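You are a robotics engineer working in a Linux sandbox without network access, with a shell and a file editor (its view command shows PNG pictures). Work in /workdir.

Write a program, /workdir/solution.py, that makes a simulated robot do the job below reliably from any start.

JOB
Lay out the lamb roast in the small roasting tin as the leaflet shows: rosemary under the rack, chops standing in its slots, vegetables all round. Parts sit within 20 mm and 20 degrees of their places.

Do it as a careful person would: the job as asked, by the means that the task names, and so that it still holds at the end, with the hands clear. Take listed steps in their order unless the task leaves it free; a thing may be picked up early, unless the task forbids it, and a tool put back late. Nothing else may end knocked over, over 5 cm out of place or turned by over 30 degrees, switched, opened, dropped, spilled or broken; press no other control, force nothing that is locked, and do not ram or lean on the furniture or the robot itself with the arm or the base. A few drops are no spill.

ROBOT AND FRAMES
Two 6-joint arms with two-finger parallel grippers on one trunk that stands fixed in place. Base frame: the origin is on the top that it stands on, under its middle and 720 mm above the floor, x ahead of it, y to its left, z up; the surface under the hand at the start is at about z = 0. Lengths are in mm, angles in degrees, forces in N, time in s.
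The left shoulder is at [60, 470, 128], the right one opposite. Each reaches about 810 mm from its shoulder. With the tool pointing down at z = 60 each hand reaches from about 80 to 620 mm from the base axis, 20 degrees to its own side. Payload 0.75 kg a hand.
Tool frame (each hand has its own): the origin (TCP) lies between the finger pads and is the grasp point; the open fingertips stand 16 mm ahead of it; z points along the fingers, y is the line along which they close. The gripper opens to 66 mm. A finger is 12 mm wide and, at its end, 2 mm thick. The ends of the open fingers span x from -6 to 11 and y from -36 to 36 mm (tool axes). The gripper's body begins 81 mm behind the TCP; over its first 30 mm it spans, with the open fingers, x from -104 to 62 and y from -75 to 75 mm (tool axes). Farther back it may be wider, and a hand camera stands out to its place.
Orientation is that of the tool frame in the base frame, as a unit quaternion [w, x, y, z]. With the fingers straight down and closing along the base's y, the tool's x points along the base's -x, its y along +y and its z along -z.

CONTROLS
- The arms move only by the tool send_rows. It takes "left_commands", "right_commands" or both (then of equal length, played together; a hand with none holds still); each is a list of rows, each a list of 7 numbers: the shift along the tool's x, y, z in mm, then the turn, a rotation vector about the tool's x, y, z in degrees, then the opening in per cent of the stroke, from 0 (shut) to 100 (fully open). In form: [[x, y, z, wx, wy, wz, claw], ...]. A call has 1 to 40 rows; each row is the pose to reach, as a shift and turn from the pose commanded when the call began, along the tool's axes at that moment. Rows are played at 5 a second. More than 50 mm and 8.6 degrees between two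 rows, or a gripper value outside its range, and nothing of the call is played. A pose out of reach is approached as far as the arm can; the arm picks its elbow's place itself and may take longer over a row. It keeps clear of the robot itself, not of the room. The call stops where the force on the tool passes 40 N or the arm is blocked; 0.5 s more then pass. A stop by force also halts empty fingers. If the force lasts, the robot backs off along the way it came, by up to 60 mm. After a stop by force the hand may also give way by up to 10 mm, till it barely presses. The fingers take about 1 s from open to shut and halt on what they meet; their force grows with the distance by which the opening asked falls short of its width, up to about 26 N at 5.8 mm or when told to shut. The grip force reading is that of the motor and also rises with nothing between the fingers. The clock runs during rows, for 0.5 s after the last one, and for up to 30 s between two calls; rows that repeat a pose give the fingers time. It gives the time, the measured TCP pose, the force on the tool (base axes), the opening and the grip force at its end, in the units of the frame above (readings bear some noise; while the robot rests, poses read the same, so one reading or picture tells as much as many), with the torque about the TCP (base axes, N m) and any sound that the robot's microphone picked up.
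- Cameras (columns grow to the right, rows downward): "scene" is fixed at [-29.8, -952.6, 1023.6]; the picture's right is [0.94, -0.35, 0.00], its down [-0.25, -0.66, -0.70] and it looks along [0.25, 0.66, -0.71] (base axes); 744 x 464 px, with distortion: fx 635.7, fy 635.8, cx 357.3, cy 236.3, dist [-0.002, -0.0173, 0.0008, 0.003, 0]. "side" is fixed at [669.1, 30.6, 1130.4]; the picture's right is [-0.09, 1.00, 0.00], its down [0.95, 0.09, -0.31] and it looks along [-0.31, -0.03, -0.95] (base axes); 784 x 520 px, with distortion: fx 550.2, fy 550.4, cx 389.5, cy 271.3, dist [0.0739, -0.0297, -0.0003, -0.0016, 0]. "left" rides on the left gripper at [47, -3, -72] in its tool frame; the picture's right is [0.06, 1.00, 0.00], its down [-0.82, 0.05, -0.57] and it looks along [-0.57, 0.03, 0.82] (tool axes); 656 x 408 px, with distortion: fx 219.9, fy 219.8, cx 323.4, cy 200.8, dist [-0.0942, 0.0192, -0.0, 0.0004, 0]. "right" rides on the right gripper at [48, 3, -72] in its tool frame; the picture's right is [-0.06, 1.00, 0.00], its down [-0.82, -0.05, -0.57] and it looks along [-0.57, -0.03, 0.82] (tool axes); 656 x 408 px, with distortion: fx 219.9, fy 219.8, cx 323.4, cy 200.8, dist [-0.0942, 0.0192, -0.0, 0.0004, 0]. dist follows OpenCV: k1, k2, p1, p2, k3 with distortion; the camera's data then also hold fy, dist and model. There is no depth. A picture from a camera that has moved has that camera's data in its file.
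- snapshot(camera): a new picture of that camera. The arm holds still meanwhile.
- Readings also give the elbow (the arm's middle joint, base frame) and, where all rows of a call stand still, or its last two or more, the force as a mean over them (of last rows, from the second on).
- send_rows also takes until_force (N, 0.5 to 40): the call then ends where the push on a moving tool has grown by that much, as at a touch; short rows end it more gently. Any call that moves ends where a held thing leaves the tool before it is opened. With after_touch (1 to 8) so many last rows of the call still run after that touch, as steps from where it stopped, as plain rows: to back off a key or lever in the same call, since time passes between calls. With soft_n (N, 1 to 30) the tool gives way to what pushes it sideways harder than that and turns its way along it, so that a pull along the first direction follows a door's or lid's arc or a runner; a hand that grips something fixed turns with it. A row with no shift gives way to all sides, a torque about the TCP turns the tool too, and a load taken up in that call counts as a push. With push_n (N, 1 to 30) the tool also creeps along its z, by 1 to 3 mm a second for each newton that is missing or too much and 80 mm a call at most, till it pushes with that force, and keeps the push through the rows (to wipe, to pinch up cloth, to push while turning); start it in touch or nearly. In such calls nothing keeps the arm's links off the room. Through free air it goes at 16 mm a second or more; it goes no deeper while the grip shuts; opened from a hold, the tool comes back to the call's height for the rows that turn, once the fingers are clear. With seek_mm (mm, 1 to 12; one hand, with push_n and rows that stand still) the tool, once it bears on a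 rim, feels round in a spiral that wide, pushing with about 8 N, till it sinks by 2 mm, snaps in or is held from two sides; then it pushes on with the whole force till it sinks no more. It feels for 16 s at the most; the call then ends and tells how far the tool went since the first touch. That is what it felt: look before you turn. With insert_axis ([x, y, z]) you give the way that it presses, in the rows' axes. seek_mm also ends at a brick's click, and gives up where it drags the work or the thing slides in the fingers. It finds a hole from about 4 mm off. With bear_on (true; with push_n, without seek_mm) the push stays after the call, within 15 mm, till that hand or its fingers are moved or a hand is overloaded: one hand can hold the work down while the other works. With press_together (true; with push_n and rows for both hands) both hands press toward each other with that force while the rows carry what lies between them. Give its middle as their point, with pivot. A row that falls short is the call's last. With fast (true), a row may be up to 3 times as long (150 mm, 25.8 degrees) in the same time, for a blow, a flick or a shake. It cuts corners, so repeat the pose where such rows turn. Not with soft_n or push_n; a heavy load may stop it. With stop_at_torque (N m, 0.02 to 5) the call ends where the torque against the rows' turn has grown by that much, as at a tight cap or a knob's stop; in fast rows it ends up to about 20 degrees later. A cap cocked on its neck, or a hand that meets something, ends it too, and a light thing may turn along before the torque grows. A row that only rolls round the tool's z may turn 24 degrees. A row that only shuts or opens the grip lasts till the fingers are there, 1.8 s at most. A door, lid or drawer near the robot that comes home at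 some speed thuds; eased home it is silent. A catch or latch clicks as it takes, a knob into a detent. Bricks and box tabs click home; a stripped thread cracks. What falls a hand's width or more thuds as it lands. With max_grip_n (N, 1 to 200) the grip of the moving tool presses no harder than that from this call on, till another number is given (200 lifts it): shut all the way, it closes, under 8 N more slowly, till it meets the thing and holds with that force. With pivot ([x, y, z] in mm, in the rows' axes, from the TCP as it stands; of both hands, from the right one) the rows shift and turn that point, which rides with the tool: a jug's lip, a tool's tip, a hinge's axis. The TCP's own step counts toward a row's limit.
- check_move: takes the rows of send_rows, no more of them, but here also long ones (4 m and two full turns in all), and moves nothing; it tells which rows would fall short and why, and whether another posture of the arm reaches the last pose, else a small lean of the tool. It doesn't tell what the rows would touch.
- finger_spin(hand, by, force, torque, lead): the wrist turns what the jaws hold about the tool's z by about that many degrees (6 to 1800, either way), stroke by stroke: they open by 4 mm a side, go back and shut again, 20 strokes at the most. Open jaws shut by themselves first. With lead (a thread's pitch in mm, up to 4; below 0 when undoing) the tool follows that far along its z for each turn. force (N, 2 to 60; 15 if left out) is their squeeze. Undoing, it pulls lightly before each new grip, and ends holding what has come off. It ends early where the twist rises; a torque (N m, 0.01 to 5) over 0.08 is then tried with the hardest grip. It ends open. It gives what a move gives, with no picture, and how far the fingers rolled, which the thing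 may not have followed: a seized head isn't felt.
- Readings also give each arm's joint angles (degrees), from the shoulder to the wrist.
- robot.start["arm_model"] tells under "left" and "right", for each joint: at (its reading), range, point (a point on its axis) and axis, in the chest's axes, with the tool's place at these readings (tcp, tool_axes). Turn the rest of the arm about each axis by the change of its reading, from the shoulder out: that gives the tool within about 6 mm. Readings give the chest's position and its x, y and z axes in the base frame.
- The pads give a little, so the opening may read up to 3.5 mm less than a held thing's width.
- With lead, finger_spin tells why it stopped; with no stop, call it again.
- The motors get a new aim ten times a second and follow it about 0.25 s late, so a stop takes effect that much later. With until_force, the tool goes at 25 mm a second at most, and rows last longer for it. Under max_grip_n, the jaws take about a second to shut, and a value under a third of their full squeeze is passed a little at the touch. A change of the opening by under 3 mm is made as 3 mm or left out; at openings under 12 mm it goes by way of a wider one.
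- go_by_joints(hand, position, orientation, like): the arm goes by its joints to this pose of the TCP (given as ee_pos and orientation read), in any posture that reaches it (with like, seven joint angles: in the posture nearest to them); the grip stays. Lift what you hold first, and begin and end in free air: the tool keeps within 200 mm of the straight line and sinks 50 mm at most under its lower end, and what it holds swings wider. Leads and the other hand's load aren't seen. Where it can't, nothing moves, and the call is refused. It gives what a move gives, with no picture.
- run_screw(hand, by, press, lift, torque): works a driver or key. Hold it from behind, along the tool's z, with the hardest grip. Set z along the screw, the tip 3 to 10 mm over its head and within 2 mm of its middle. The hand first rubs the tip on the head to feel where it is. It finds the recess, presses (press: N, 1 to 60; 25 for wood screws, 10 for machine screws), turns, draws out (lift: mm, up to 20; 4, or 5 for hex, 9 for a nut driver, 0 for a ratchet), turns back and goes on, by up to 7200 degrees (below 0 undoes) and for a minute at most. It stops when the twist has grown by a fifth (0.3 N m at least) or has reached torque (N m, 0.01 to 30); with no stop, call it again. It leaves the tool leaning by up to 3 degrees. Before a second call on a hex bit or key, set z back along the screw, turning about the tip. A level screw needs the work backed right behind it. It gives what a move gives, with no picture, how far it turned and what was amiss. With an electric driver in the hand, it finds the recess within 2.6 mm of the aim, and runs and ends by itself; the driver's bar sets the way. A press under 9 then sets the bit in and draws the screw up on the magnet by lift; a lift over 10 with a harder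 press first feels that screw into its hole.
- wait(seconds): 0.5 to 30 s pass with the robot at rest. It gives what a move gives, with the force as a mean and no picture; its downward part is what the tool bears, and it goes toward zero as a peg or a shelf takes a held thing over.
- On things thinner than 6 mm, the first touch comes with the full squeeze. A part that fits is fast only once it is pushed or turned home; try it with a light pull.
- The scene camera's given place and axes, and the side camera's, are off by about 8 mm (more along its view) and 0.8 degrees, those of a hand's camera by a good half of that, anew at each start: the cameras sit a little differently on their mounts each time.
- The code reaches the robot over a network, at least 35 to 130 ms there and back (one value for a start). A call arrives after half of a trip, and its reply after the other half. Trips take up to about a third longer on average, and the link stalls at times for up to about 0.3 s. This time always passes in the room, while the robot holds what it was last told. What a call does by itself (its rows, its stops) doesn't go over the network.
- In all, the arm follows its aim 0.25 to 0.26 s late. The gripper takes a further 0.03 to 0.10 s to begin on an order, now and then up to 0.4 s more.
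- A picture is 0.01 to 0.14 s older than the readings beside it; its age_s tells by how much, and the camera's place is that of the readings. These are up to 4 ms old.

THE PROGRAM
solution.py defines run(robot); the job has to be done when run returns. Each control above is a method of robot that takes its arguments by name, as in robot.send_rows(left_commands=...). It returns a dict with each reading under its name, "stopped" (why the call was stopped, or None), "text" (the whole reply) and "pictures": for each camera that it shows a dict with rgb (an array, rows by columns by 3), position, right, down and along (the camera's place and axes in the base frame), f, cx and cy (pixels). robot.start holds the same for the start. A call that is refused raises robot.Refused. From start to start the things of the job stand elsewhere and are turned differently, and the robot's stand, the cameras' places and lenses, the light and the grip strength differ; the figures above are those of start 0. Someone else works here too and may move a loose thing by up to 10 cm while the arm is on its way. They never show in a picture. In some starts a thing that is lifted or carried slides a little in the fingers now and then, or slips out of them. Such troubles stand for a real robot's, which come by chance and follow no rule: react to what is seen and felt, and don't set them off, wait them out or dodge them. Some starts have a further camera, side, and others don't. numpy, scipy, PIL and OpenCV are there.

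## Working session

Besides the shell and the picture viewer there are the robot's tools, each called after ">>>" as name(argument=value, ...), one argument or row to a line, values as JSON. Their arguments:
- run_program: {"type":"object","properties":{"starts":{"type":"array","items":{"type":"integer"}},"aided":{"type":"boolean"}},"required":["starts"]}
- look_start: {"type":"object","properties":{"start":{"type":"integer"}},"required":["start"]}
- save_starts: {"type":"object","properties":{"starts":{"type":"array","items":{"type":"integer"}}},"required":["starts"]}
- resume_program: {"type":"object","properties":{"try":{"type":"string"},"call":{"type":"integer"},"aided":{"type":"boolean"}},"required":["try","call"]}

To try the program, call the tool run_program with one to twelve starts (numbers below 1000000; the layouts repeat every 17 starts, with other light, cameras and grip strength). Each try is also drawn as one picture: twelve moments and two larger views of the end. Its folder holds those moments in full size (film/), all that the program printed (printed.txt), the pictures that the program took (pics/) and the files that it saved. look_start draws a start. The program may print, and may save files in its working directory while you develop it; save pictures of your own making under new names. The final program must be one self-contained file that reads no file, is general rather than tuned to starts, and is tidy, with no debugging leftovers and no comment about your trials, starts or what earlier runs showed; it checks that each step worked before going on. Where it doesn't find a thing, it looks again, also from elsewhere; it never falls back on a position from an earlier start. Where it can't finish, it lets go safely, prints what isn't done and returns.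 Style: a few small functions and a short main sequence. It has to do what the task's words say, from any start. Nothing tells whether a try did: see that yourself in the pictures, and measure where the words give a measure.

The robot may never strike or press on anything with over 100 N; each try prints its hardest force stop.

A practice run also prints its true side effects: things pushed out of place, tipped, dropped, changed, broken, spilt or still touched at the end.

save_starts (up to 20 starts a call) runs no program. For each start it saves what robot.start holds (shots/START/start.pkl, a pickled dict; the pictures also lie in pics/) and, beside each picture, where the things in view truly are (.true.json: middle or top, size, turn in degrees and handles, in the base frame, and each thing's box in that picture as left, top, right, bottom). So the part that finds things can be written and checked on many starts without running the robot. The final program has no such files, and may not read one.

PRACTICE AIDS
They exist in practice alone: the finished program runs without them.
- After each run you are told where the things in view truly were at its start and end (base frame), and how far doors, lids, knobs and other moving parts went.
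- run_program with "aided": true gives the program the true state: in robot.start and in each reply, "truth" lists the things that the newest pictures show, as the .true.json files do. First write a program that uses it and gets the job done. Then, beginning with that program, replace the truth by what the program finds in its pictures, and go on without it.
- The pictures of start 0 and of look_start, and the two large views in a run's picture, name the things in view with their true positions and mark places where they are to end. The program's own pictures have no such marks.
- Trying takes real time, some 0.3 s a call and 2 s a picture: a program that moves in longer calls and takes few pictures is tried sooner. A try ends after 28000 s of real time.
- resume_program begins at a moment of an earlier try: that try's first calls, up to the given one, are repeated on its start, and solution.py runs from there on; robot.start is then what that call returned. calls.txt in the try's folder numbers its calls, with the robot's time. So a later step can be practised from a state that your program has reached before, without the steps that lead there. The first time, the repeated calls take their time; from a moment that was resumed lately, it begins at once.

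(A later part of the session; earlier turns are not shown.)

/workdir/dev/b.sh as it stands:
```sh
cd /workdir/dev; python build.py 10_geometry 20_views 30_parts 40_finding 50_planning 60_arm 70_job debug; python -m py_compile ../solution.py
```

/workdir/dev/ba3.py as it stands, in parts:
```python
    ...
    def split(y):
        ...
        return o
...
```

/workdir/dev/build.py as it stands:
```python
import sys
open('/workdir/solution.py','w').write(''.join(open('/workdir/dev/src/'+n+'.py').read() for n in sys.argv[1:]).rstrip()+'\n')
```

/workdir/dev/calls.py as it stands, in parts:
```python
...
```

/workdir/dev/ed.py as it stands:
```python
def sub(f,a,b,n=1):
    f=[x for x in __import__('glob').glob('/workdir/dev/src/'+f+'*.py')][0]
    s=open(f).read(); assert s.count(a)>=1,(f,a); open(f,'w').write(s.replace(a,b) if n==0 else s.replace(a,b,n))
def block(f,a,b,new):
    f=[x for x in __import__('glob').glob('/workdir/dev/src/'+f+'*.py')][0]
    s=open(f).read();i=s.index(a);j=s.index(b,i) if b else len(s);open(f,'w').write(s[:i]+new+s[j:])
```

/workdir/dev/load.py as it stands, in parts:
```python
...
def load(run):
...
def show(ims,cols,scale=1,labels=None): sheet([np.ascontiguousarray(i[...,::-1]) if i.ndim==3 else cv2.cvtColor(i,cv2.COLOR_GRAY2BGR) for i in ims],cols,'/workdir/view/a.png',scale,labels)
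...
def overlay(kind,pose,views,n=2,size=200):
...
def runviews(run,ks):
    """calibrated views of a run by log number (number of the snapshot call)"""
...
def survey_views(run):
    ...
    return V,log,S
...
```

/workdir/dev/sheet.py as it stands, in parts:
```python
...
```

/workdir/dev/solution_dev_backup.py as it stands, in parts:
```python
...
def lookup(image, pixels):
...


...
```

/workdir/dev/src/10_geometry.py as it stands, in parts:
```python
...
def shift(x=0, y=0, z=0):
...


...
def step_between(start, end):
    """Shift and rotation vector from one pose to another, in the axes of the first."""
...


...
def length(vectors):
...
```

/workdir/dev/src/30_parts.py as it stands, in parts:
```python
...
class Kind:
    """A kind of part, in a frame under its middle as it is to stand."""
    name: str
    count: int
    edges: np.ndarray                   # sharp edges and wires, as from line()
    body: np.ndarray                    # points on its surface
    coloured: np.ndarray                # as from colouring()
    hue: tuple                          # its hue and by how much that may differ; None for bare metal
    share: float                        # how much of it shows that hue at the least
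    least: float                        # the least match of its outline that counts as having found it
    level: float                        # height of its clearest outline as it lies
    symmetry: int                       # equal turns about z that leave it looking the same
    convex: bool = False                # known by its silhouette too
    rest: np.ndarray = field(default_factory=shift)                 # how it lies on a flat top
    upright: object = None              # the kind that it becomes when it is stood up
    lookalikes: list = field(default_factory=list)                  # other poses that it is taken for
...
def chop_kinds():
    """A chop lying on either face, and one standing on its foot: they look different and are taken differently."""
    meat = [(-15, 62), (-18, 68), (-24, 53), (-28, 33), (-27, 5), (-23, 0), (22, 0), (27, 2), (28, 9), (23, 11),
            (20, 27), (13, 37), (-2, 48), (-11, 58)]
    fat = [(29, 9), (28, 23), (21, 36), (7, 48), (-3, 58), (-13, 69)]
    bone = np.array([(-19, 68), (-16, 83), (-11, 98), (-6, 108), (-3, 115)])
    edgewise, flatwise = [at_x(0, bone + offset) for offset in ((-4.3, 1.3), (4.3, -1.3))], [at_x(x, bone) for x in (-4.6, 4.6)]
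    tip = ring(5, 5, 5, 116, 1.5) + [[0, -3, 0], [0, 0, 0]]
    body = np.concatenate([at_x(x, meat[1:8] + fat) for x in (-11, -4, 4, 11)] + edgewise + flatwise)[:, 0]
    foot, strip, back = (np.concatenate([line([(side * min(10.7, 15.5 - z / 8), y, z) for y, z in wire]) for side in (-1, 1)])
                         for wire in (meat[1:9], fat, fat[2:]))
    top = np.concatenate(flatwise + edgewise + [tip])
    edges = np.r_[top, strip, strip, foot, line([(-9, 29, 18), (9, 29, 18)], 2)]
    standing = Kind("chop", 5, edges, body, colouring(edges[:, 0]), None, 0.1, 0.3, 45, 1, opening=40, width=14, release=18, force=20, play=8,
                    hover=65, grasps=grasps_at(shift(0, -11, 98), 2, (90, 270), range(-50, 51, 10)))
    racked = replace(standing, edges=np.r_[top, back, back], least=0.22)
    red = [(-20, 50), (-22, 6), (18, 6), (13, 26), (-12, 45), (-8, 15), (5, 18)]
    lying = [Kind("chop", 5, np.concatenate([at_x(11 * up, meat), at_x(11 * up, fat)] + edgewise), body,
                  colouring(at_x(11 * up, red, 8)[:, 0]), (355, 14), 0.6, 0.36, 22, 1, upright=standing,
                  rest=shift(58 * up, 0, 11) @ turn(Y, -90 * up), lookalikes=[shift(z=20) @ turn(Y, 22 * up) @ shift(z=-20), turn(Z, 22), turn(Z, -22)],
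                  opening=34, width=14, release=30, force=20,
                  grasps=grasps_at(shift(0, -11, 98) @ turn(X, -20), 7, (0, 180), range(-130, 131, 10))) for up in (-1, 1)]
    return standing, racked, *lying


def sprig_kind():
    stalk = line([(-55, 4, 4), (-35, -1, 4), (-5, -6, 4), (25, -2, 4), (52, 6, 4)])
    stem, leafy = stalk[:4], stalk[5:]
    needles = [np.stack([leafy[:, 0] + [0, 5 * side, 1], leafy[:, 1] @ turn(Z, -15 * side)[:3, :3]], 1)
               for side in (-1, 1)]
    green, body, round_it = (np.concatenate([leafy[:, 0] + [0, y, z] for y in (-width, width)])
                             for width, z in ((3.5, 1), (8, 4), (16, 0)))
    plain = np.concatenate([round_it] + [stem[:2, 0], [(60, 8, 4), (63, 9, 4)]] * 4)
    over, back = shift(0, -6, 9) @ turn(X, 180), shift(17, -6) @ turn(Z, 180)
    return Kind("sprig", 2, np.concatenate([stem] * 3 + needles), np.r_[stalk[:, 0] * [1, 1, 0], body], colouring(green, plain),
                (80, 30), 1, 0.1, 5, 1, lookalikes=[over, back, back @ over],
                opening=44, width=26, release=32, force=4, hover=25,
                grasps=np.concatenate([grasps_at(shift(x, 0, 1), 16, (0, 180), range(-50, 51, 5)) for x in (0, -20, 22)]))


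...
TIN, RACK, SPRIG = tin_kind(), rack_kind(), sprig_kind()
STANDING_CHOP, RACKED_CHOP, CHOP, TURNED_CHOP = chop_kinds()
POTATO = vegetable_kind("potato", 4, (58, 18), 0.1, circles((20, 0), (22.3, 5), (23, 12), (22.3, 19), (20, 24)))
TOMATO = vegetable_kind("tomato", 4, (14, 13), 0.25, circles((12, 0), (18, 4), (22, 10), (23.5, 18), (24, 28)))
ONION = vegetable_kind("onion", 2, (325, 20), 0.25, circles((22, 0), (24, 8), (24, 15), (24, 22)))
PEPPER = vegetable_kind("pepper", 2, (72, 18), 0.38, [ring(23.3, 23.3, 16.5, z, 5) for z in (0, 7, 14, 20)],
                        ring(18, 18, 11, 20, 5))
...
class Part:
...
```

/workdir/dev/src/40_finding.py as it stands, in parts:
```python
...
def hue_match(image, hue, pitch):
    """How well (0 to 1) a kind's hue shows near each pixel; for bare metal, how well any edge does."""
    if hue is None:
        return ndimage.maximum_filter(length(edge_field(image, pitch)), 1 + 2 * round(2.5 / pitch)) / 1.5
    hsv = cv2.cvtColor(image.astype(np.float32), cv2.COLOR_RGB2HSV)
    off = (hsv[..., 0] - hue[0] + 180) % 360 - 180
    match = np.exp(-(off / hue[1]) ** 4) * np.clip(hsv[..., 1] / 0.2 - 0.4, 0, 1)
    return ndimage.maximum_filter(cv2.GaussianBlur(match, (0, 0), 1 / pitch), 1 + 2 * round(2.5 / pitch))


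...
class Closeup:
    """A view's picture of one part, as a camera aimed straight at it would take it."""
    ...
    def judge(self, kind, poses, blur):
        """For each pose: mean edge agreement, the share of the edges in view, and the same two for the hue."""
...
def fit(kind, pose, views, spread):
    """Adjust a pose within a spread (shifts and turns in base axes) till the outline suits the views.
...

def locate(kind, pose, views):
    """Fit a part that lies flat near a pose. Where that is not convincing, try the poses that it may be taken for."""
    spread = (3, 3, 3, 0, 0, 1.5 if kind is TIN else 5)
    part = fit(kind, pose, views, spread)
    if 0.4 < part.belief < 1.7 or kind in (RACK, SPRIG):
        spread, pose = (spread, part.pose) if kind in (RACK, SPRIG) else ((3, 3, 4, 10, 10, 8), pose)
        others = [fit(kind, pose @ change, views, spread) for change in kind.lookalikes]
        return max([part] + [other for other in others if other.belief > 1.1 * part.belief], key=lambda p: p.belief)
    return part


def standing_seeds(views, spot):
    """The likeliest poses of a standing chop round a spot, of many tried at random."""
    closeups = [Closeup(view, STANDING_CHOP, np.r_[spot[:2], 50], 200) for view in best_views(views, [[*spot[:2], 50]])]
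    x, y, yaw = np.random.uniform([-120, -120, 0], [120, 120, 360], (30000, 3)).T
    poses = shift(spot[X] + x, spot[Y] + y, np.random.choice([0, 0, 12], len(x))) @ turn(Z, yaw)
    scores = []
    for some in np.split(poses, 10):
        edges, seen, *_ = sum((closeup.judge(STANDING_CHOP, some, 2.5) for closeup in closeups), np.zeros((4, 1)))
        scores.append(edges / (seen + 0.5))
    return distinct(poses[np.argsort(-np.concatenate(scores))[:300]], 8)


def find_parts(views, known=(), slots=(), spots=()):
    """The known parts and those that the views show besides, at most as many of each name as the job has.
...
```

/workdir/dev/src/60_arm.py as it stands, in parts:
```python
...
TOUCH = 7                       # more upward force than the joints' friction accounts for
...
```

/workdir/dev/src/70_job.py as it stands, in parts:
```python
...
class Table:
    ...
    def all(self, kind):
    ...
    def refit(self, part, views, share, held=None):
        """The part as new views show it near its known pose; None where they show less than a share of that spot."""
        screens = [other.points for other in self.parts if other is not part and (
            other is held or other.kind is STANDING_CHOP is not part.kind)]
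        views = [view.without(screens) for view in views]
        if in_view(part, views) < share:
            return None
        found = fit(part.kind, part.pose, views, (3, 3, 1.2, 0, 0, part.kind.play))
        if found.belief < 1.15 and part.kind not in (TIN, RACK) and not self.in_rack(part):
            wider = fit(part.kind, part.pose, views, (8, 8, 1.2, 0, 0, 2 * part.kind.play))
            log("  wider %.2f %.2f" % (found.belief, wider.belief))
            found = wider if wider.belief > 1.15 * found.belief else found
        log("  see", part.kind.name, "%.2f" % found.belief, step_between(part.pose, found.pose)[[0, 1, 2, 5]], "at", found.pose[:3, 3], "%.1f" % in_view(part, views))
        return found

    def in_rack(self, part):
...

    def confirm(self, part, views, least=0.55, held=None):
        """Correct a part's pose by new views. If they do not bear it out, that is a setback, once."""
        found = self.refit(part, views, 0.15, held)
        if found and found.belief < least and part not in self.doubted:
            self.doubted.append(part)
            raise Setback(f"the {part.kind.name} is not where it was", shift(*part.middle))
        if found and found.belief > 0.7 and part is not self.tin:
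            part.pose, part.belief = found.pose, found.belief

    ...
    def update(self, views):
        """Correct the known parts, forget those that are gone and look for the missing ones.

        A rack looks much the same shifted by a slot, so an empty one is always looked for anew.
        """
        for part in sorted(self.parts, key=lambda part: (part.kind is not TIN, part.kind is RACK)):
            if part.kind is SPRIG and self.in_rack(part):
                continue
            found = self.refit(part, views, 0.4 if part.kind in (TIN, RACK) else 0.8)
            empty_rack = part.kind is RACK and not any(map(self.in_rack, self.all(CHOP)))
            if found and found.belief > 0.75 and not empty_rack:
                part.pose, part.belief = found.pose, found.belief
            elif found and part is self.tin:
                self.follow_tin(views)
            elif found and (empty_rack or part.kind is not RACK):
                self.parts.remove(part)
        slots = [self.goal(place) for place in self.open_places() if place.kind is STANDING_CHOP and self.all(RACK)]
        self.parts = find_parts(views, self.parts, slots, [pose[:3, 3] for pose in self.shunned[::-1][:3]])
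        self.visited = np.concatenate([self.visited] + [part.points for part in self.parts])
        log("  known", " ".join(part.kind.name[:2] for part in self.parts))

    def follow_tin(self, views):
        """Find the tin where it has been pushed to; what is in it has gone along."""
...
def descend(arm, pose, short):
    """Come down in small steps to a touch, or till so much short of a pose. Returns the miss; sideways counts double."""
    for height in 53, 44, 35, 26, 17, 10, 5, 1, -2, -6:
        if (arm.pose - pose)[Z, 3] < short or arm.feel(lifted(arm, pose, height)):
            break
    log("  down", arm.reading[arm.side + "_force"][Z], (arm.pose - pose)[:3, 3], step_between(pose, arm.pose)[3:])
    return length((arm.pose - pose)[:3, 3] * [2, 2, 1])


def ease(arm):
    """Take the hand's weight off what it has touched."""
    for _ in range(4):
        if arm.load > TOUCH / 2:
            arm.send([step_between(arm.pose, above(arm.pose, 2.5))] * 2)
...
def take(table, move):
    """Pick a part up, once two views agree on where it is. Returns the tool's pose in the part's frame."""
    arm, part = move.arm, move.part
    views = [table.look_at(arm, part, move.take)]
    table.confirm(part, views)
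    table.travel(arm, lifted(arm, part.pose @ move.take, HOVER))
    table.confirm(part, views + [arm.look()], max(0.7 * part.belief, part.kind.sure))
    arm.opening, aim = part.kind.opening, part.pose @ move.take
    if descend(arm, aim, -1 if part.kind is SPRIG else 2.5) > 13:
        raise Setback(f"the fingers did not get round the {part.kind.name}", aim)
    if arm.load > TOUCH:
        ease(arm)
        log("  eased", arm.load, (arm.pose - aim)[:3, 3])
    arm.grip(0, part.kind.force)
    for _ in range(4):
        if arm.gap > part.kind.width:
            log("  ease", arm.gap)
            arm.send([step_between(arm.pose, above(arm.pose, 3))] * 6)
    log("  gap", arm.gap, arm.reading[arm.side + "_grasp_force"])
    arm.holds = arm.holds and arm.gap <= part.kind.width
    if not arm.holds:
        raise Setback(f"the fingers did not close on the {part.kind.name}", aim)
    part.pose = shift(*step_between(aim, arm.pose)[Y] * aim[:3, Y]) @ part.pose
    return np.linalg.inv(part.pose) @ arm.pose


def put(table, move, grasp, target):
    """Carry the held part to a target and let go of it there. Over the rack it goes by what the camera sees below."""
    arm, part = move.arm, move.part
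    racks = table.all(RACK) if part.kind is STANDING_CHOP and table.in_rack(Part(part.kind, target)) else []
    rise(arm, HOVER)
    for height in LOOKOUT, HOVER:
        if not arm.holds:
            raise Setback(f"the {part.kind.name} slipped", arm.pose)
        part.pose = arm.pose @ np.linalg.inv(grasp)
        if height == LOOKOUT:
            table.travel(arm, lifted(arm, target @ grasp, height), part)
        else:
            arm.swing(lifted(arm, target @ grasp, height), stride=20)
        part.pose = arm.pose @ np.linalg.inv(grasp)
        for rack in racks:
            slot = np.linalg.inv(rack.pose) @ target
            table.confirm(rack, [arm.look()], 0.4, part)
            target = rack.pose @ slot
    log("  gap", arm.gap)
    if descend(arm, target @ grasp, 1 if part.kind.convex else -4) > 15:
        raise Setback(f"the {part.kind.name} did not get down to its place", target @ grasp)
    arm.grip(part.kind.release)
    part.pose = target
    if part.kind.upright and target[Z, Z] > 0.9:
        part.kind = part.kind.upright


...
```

View /workdir/view/a.png

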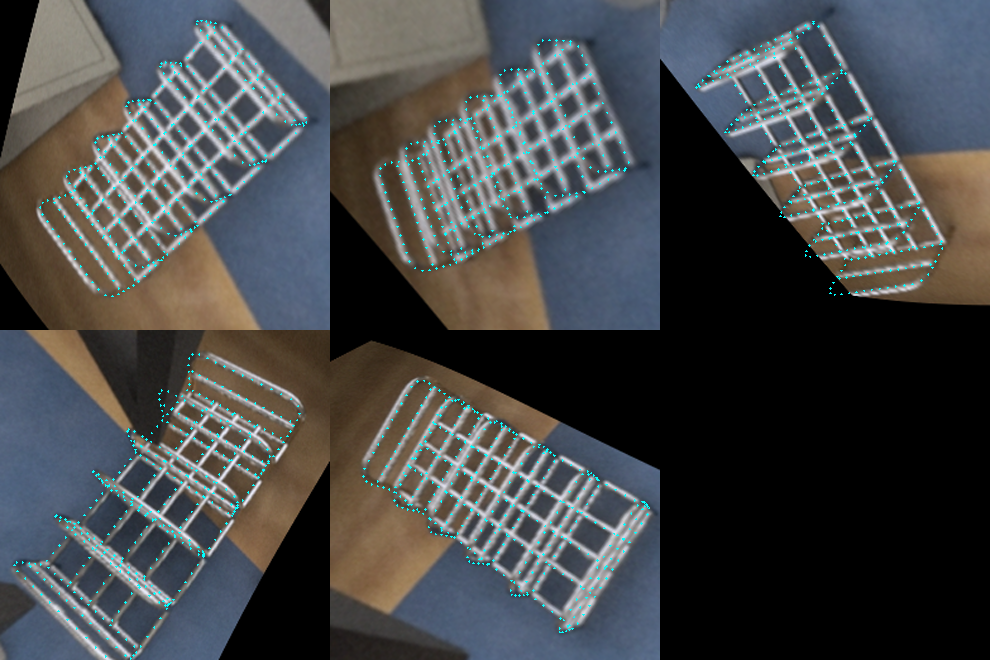

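```bash
cd /workdir/dev; cat > t_col.py <<'E'
exec(open('load.py').read())
D=pickle.load(open('col.pkl','rb'))
def hm(image,hue):
    hsv=cv2.cvtColor(image.astype('f4'),cv2.COLOR_RGB2HSV);off=(hsv[...,0]-hue[0]+180)%360-180
    m=np.exp(-(off/hue[1])**4)*np.clip((hsv[...,1]-hue[2])/0.2,0,1)
    return ndimage.maximum_filter(cv2.GaussianBlur(m,(0,0),1/.7),9)
def test(name,hue):
    o={}
    for st,n,C in D:
        h=sum(w*lookup(hm(im,hue)*s,P[name]).mean() for w,im,s,P in C)/sum(w*lookup(s,P[name]).mean() for w,im,s,P in C);o.setdefault(n,[]).append(h)
    print(name,hue,'own',np.sort(o[name])[[0,1,2,len(o[name])//2]],' '.join('%s %.2f'%(n[:3],max(v)) for n,v in o.items() if n!=name),flush=True)
for a in sys.argv[1:]:
    n,*h=a.split(',');test(n,[float(x) for x in h])
E
python t_col.py tomato,14,13,.08 tomato,14,13,.3 tomato,18,18,.3 tomato,18,18,.38 tomato,20,22,.38 tomato,22,22,.3 > /tmp/f1.txt & python t_col.py onion,325,20,.08 onion,325,25,.08 onion,320,30,.05 onion,325,30,.05 pepper,72,18,.08 pepper,74,20,.2 pepper,75,22,.3 potato,58,18,.08 potato,52,20,.05 potato,48,20,.0 >/tmp/f2.txt; wait; cat /tmp/f1.txt /tmp/f2.txt
```

```text
tomato [14.0, 13.0, 0.08] own [0.37 0.4  0.45 0.92] pep 0.01 oni 0.37 pot 0.24
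tomato [14.0, 13.0, 0.3] own [0.3  0.36 0.36 0.87] pep 0.01 oni 0.05 pot 0.04
tomato [18.0, 18.0, 0.3] own [0.29 0.36 0.43 0.88] pep 0.04 oni 0.06 pot 0.26
tomato [18.0, 18.0, 0.38] own [0.24 0.27 0.32 0.82] pep 0.02 oni 0.03 pot 0.24
tomato [20.0, 22.0, 0.38] own [0.24 0.3  0.33 0.82] pep 0.06 oni 0.03 pot 0.56
tomato [22.0, 22.0, 0.3] own [0.27 0.35 0.44 0.88] pep 0.12 oni 0.06 pot 0.71
onion [325.0, 20.0, 0.08] own [0.37 0.38 0.41 0.56] pep 0.00 tom 0.15 pot 0.01
onion [325.0, 25.0, 0.08] own [0.4  0.41 0.44 0.59] pep 0.00 tom 0.20 pot 0.01
onion [320.0, 30.0, 0.05] own [0.42 0.47 0.5  0.63] pep 0.00 tom 0.24 pot 0.01
onion [325.0, 30.0, 0.05] own [0.44 0.45 0.5  0.67] pep 0.00 tom 0.29 pot 0.01
pepper [72.0, 18.0, 0.08] own [0.56 0.58 0.6  0.95] oni 0.00 tom 0.24 pot 0.75
pepper [74.0, 20.0, 0.2] own [0.32 0.33 0.35 0.87] oni 0.00 tom 0.20 pot 0.51
pepper [75.0, 22.0, 0.3] own [0.13 0.18 0.18 0.77] oni 0.00 tom 0.20 pot 0.29
potato [58.0, 18.0, 0.08] own [0.2  0.23 0.27 0.77] pep 0.97 oni 0.01 tom 0.68
potato [52.0, 20.0, 0.05] own [0.25 0.32 0.33 0.91] pep 0.93 oni 0.06 tom 0.84
potato [48.0, 20.0, 0.0] own [0.25 0.36 0.38 0.93] pep 0.91 oni 0.17 tom 0.88
```

```bash
cd /workdir/dev; grep -B4 -A0 "SETBACK" ../runs/018_start74/lines.txt | cut -c1-130; grep -A3 known ../runs/018_start74/lines.txt | head -10| cut -c1-130; python tr.py 018_start74 600 900 tomato | awk 'NR>1' | cut -c1-110 | awk 'NR%9==1' | head -12; python calls.py 018_start80 89-97,141-151,169-178; python - <<'E'
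import pickle,numpy as np
log=pickle.load(open('/workdir/runs/018_start80/log.pkl','rb'))
for k in (96,122,150,176): print(k,log[k][2]['right_joint angles'])
E
```

```text
688 tomato right 4.1 [ 413.  -268.1   26.1] -> [160.  10.   0.] lean 0 0
690   see tomato 1.66 [ 0.1 -1.3  1.7  2.6] at [ 413.1 -269.4   13.8] 1.0
692   wider 0.81 0.82
692   see tomato 0.81 [ 0.6  0.5 -0.5  1. ] at [ 413.7 -268.9   13.3] 1.0
692 SETBACK the tomato is not where it was
--
762 tomato right 0.3 [ 413.1 -267.8   26.6] -> [268.2   1.9   2.5] lean 5 5
765   see tomato 1.65 [-0.1 -1.3  1.3 -1.2] at [ 413.1 -269.2   14. ] 1.0
767   wider 0.35 0.34
767   see tomato 0.35 [ 0.5  0.5 -0.5  2.1] at [ 413.6 -268.7   13.5] 1.0
767 SETBACK the tomato is not where it was
705   known ti ch ch ch ch ch to to on on to po pe to pe po po po sp sp ra
705 tomato right 4.1 [ 452.4 -162.7   26.2] -> [160. -10.   0.] lean 0 0
707   see tomato 1.70 [-0.6 -0.4  0.7  2.9] at [ 451.7 -163.1   12.9] 1.0
709   see tomato 1.72 [ 0.8  0.2 -0.6 -1.8] at [ 452.5 -162.9   12.3] 1.0
--
780   known ti ch ch ch ch ch to to on on to po pe to pe po po po sp sp ra
780 tomato right 0.2 [ 413.4 -268.    26.2] -> [268.    2.    2.3] lean 5 5
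782   see tomato 1.64 [-0.4 -1.   1.4  0.8] at [ 413.  -269.    13.7] 1.0
784   see tomato 1.77 [ 0.5  0.2 -0.2  2.7] at [ 413.5 -268.7   13.5] 1.0
--
672 r [532, -135, 68] 43.5 ('half', 530, -131, 63, -2, 19) 
681 r [268, 114, 28] 43.5 ('half', 261, 122, 23, -43, 1) 
798 r [264, -6, 61] 43.5 ('half', 260, 0, 51, 133, 1) 
823 r [427, -5, 154] 42.8 ('half', 423, 1, 147, 76, 7) 
832 r [426, -5, 29] 42.8 ('half', 422, 1, 22, 75, 1) 
89 r 2 [3, 4, 1, 0, 0, 0, 67]  p [519.9, -10.0, 63.4] F [15.7, 13.2, -0.7] g 43.9 0.0 t 186.6 
90 r 2 [0, -1, 3, 1, -1, 0, 67]  p [522.2, -10.1, 62.4] F [12.8, 11.6, -0.3] g 43.9 0.0 t 187.6 
91 r 2 [4, 1, 9, 0, 0, 0, 67]  p [521.3, -8.6, 56.5] F [8.3, 7.9, -0.3] g 43.9 0.0 t 188.6 
92 r 3 [6, -2, 12, 0, 0, 0, 67]  p [520.5, -8.1, 47.4] F [3.2, 3.1, -0.1] g 43.9 0.1 t 189.8 
93 r 3 [6, -3, 12, 0, 1, 0, 67]  p [521.7, -7.0, 45.4] F [2.0, 1.5, 2.4] g 43.9 0.1 t 191.0 
94 r 3 [10, -3, 15, 0, 1, 0, 67]  p [522.8, -9.9, 31.6] F [-4.4, -5.6, 2.7] g 43.9 0.1 t 192.2 
95 r 2 [4, 0, 9, 0, 0, 0, 67]  p [526.5, -11.3, 27.8] F [-0.3, -1.6, 7.8] g 43.9 0.0 t 193.2 
96 r 8 [-31, 7, -68, 0, 0, -1, 67]  p [521.0, -11.6, 73.5] F [-4.3, -3.1, -4.5] g 43.9 0.0 t 195.4 
97 r 25 [67, 156, -199, 18, 12, 131, 100]  p [327.3, -46.0, 248.4] F [8.4, 12.0, 4.9] g 66.0 0.1 t 201.1 
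141 r 2 [3, 5, -2, 0, 1, 1, 67]  p [524.7, -3.3, 81.9] F [-4.5, -4.5, 1.2] g 43.9 0.1 t 322.3 
142 r 3 [11, -2, 19, 0, 2, 0, 67]  p [521.4, -7.0, 41.1] F [12.5, 10.6, -2.8] g 43.9 0.0 t 323.5 
143 r 2 [-4, 0, -10, 0, -1, 0, 67]  p [521.0, -7.5, 51.5] F [13.5, 11.4, -1.6] g 43.9 0.1 t 324.5 
144 r 2 [2, -1, 10, 0, 0, 0, 67]  p [522.9, -5.0, 50.3] F [-5.1, -4.0, -1.4] g 43.9 0.1 t 325.7 
145 r 3 [8, -2, 16, 0, 1, 0, 67]  p [522.7, -5.4, 39.1] F [-10.5, -9.0, -1.6] g 43.9 0.1 t 326.9 
146 r 3 [5, -1, 12, 0, 0, 0, 67]  p [525.7, -9.0, 24.0] F [14.2, 12.0, 2.5] g 43.9 0.0 t 328.1 
147 r 2 [1, 4, 3, 0, 0, 0, 67]  p [524.1, -8.8, 26.5] F [-9.4, -8.4, 0.3] g 43.9 0.1 t 329.1 
148 r 2 [3, 2, 10, 0, 0, 0, 67]  p [524.7, -7.2, 25.2] F [3.2, 2.2, 5.2] g 43.9 0.1 t 330.0 
149 r 2 [5, 2, 10, 0, 1, 0, 67]  p [529.4, -9.6, 18.5] F [14.0, 9.4, 11.2] g 43.6 0.0 t 331.0 
150 r 8 [-28, 5, -69, 0, -3, -1, 67]  p [517.4, -1.6, 61.5] F [11.6, 12.3, -1.7] g 43.9 0.0 t 333.2 
151 r 24 [76, 114, -212, 16, 8, 129, 100]  p [354.4, -65.2, 245.8] F [8.9, 11.4, 4.3] g 66.0 0.0 t 338.7 
169 r 3 [10, 1, 15, -2, 1, -2, 67]  p [542.2, 30.9, 59.6] F [-12.7, -10.3, 0.1] g 43.9 0.1 t 393.4 
170 r 2 [2, -5, 3, 0, 0, 0, 67]  p [547.0, 28.1, 53.9] F [4.5, 4.2, 2.0] g 43.9 0.0 t 394.5 
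171 r 2 [4, 1, 6, 0, 0, 0, 67]  p [548.0, 28.0, 47.2] F [6.2, 5.5, 1.8] g 43.9 0.1 t 395.5 
172 r 2 [5, 1, 7, 0, 0, 0, 67]  p [546.8, 29.4, 41.9] F [4.0, 3.2, 2.0] g 43.9 0.1 t 396.5 
173 r 3 [7, 0, 10, 0, 0, 0, 67]  p [547.0, 28.9, 33.4] F [3.0, 2.5, 3.2] g 43.9 0.1 t 397.7 
174 r 2 [6, -1, 9, 0, 0, 0, 67]  p [545.9, 28.2, 22.5] F [1.9, 2.0, 3.4] g 43.9 0.1 t 398.7 
175 r 2 [3, -1, 5, 0, 0, 0, 67]  p [545.9, 28.3, 18.5] F [2.4, 1.6, 7.3] g 44.2 0.5 t 399.6 
176 r 2 [-1, 0, -2, 0, 0, 0, 67]  p [545.9, 28.3, 18.5] F [-4.0, -4.1, 5.8] g 44.2 0.8 t 400.6 
177 r 2 [-1, 0, -2, 0, 0, 0, 67]  p [545.9, 28.3, 18.5] F [-5.5, -6.5, 2.3] g 43.9 0.1 t 401.6 
178 r 1 [0, 0, 0, 0, 0, 0, 0] {'max_grip_n': 4} p [545.8, 29.2, 18.5] F [8.9, 7.7, 5.4] g 21.4 3.4 t 404.2 
96 [41.8, 55.2, 0.0, 33.4, 10.4, 71.2, -15.3]
122 [42.3, 56.9, 0.0, 31.1, 8.5, 70.8, 166.1]
150 [43.1, 62.9, 0.0, 19.9, 8.5, 79.0, -13.2]
176 [41.9, 62.2, 0.0, 34.0, 16.9, 53.0, -21.2]
```

```bash
cd /workdir/dev; cat > t_tmp.py <<'E'
exec(open('load.py').read())
V,log,S=runviews('018_start74',(689,691,766,783));ims=[]
for k,v in V.items():
    p=shift(413.1,-269.3,13.8);part=Part(TOMATO,p);c=Closeup(v,TOMATO,part.middle,45);print(k,c.weight,c.judge(TOMATO,p[None],.7)[:,0],v.joints)
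    ims+=[cv2.resize(v.rgb,(386,240)),cv2.copyMakeBorder(overlay(TOMATO,p,[v],1,240)[0],0,0,0,146,0)]
show(ims,4,.8)
E
python t_tmp.py
```

```text
689 1.4836819316470402 [0.81 1.   0.37 1.  ] [  21.5   -5.4  105.     1.2   82.8 -142.7]
691 3.692933804185647 [0.72 1.   0.09 1.  ] [  29.    11.2  100.1    0.3   70.6 -137.3]
766 3.8982039928120966 [0.74 1.   0.04 1.  ] [  31.3   10.3  102.6   -3.4   66.3 -133.3]
783 3.4648400273718627 [0.78 1.   0.24 1.  ] [  31.4    8.9  102.8   -3.8   66.4 -132.6]
```

View /workdir/view/a.png

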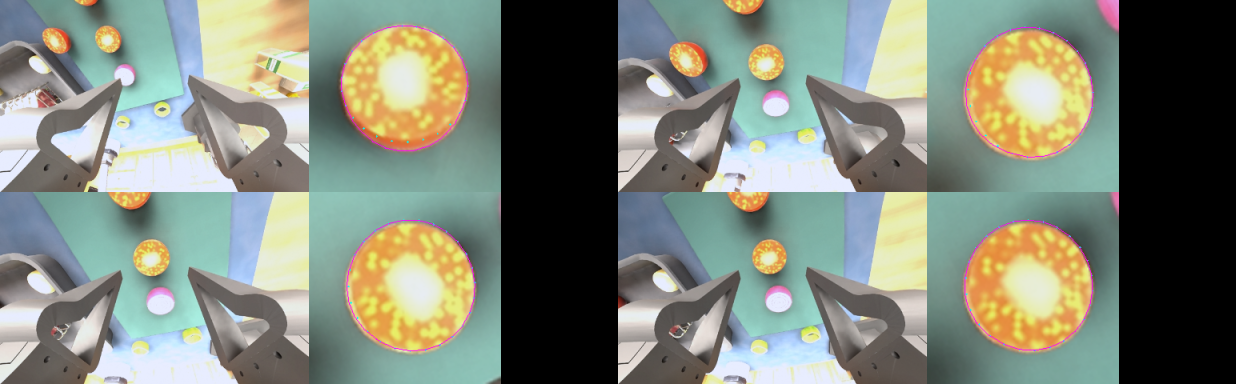

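```bash
cd /workdir/dev; python t_col.py tomato,16,15,.3 tomato,17,16,.35 tomato,16,15,.25 > /tmp/f1.txt & python t_col.py onion,320,22,.08 onion,318,22,.08 pepper,68,18,.08 pepper,68,18,.15 potato,55,20,.06 >/tmp/f2.txt; wait; cat /tmp/f1.txt /tmp/f2.txt; head -qn1 ../runs/018_*/lines.txt
```

```text
tomato [16.0, 15.0, 0.3] own [0.28 0.36 0.4  0.87] pep 0.02 oni 0.06 pot 0.08
tomato [17.0, 16.0, 0.35] own [0.26 0.3  0.32 0.85] pep 0.02 oni 0.04 pot 0.12
tomato [16.0, 15.0, 0.25] own [0.3  0.38 0.5  0.9 ] pep 0.02 oni 0.08 pot 0.09
onion [320.0, 22.0, 0.08] own [0.28 0.29 0.33 0.53] pep 0.00 tom 0.13 pot 0.01
onion [318.0, 22.0, 0.08] own [0.21 0.22 0.28 0.49] pep 0.00 tom 0.12 pot 0.01
pepper [68.0, 18.0, 0.08] own [0.57 0.59 0.65 0.97] oni 0.00 tom 0.37 pot 0.82
pepper [68.0, 18.0, 0.15] own [0.41 0.42 0.51 0.95] oni 0.00 tom 0.35 pot 0.72
potato [55.0, 20.0, 0.06] own [0.26 0.28 0.31 0.88] pep 0.96 oni 0.03 tom 0.79
50 found ti15 ch16 ch15 ch15 ch14 ch14 on17 to16 to16 on16 to16 pe15 pe15 to15 po14 po14 po13 po13 sp35 sp28 ra19
50 found ti15 ch16 ch16 ch15 ch15 ch14 to16 to16 on15 on15 to15 po13 pe13 to17 pe13 po13 po11 po14 sp26 sp24 ra16
50 found ti13 ch18 ch17 ch17 ch16 ch16 to16 to16 on16 on15 pe15 to15 to15 pe14 po14 po14 po13 po13 sp36 sp32 ra17
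50 found ti14 ch17 ch17 ch17 ch16 ch16 to18 to17 to17 pe16 to15 po14 po14 po14 po14 on16 pe13 on14 sp28 sp21 ra16
50 found ti14 ch16 ch16 ch16 ch16 ch15 to17 to16 to16 pe16 pe15 to15 on15 po14 po14 po13 po13 sp36 sp26 ra17
50 found ti15 ch18 ch17 ch17 ch16 ch15 to17 to17 on16 to16 on15 to15 pe15 pe14 po14 po13 po13 po13 sp37 sp26 ra19
```

```bash
cd /workdir/dev; python - <<'E'
from ed import *
sub('30','(58, 18), 0.1,','(55, 20, 0.06), 0.12,');sub('30','(14, 13), 0.25,','(16, 15, 0.28), 0.2,');sub('30','(325, 20), 0.25,','(325, 22, 0.08), 0.27,');sub('30','(72, 18), 0.38,','(72, 18, 0.08), 0.38,')
sub('30','(355, 14)','(355, 14, 0.08)');sub('30','(80, 30)','(80, 30, 0.08)')
sub('30','# its hue and by how much that may differ; None for bare metal','# its hue, by how much that may differ, its least saturation; or None')
sub('40','np.clip(hsv[..., 1] / 0.2 - 0.4, 0, 1)','np.clip((hsv[..., 1] - hue[2]) / 0.2, 0, 1)')
block('40','def locate','def standing_seeds','''def locate(kind, pose, views):
    """Fit a part that lies flat near a pose. Where that is not convincing, try the poses that it may be taken for."""
    spread = (3, 3, 3, 0, 0, 1.5 if kind is TIN else 5)
    part = fit(kind, pose, views, spread)
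    if kind is RACK:
        return best_slot(part, views)
    if kind is SPRIG or 0.4 < part.belief < 1.7:
        spread, pose = (spread, part.pose) if kind is SPRIG else ((3, 3, 4, 10, 10, 8), pose)
        others = [fit(kind, pose @ change, views, spread) for change in kind.lookalikes]
        return max([part] + [other for other in others if other.belief > 1.1 * part.belief], key=lambda p: p.belief)
    return part


def best_slot(rack, views):
    """A rack looks much the same shifted by a slot or a rail: shift it as long as it then fits better."""
    others = [fit(RACK, rack.pose @ change, views, (3, 3, 2, 0, 0, 3)) for change in RACK.lookalikes if rack.belief > 0.6]
    best = max([rack] + others, key=lambda part: part.belief)
    return best_slot(best, views) if best.belief > 1.04 * rack.belief else rack


''')
block('70','        found = fit(part.kind, part.pose, views, (3, 3, 1.2','        log("  see"','''        kind = replace(part.kind, share=part.kind.share / 3) if part.kind.convex else part.kind
        found = fit(kind, part.pose, views, (3, 3, 1.2, 0, 0, kind.play))
        if self.empty_rack(part) and not held:
            found = best_slot(found, views)
        elif found.belief < 1.15 and kind not in (TIN, RACK) and not self.in_rack(part):
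            wider = fit(kind, part.pose, views, (8, 8, 1.2, 0, 0, 2 * kind.play))
            log("  wider %.2f %.2f" % (found.belief, wider.belief))
            found = wider if wider.belief > 1.15 * found.belief else found
''')
sub('70','''    def confirm(''','''    def empty_rack(self, part):
        return part.kind is RACK and not any(map(self.in_rack, self.all(CHOP)))

    def confirm(''')
block('70','        """Correct the known parts, forget','        slots = [','''        """Correct the known parts, forget those that are gone and look for the missing ones."""
        for part in sorted(self.parts, key=lambda part: (part.kind is not TIN, part.kind is RACK)):
            if part.kind is SPRIG and self.in_rack(part):
                continue
            found = self.refit(part, views, 0.4 if part.kind in (TIN, RACK) else 0.8)
            if found and found.belief > (RACK.sure if self.empty_rack(part) else 0.75):
                part.pose, part.belief = found.pose, found.belief
            elif found and part is self.tin:
                self.follow_tin(views)
            elif found and (part.kind is not RACK or self.empty_rack(part)):
                self.parts.remove(part)
''')
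sub('70','53, 44, 35, 26, 17, 10, 5, 1, -2, -6:','53, 44, 35, 26, 17, 10, 6, 3, 0, -3, -6:')
sub('70','''            break
    log("  down", arm.reading[arm.side + "_force"][Z], (arm.pose - pose)[:3, 3], step_between(pose, arm.pose)[3:])
    return length((arm.pose - pose)[:3, 3] * [2, 2, 1])
''','''            break
    log("  down", arm.reading[arm.side + "_force"][Z], (arm.pose - pose)[:3, 3], step_between(pose, arm.pose)[3:])
    miss = length((arm.pose - pose)[:3, 3] * [2, 2, 1])
    if arm.load > TOUCH:
        ease(arm)
        log("  eased", arm.load, (arm.pose - pose)[:3, 3])
    return miss
''')
sub('70','''    if descend(arm, aim, -1 if part.kind is SPRIG else 2.5) > 13:
''','''    short, leeway = (-1, 20) if part.kind is SPRIG else (2.5, 13)
    if descend(arm, aim, short) > leeway:
''')
sub('70','''    if arm.load > TOUCH:
        ease(arm)
        log("  eased", arm.load, (arm.pose - aim)[:3, 3])
''','')
sub('70','''    if descend(arm, target @ grasp, 1 if part.kind.convex else -4) > 15:
''','''    upright = target[Z, Z] > 0.7
    if descend(arm, target @ grasp, -3 if upright and not part.kind.convex else 1.5) > 15:
''')
sub('70','if part.kind.upright and target[Z, Z] > 0.9:','if upright and part.kind.upright:')
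E
sh b.sh; grep -h "down" ../runs/018_*/lines.txt | awk '{print int($3/4)*4}' | sort -n | uniq -c | tr '\n' ';'; grep -h eased ../runs/018_*/lines.txt | cut -c1-50 | head -20
```

```text
    159 0;     64 4;     53 8;     27 12;      6 16;      2 28;65   eased -2.3 [-0.1  0.9 -0.2]
99   eased 0.0 [ 1.1 -0.5  1.8]
161   eased 3.0 [0.1 1.  1.6]
345   eased -0.3 [ 0.2 -0.3  2.4]
725   eased 0.5 [-0.4 -1.   7.6]
65   eased 3.1 [0.4 0.1 0.6]
96   eased 1.2 [-1.3  0.4  0.3]
65   eased 2.6 [-0.2  1.1  0.8]
99   eased 3.2 [ 0.8 -1.1 -0.6]
160   eased -1.6 [-0.5  0.2  2.3]
831   eased -0.4 [-0.3 -0.3  0.8]
66   eased 2.0 [-0.1  0.4  1.1]
178   eased 2.3 [ 0.1 -0.4  6.4]
65   eased 1.2 [-0.6  1.1 -0.1]
97   eased -2.3 [-0.5  2.8 -1.1]
155   eased 3.3 [0.4 0.3 1.9]
689   eased -1.0 [-0.9 -0.2  2.9]
748   eased -2.9 [ 0.1 -0.5  6.7]
68   eased 3.2 [ 0.4  0.8 -1. ]
100   eased 0.5 [-0.8  0.5  2.3]
```

```bash
cd /workdir/dev; cp -r src bak/src_019; cat > t_tmp.py <<'E'
exec(open('load.py').read())
views,log_,S=survey_views('018_start81');P=find_parts(views)
print(len(P),' '.join('%s%.0f'%(p.kind.name[:2],10*p.belief) for p in P))
E
python t_tmp.py
```

```text
21 ti14 ch16 ch16 ch16 ch16 ch15 to17 to16 pe16 on16 pe15 to15 to15 on15 po14 po14 po13 po13 sp36 sp26 ra17
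```

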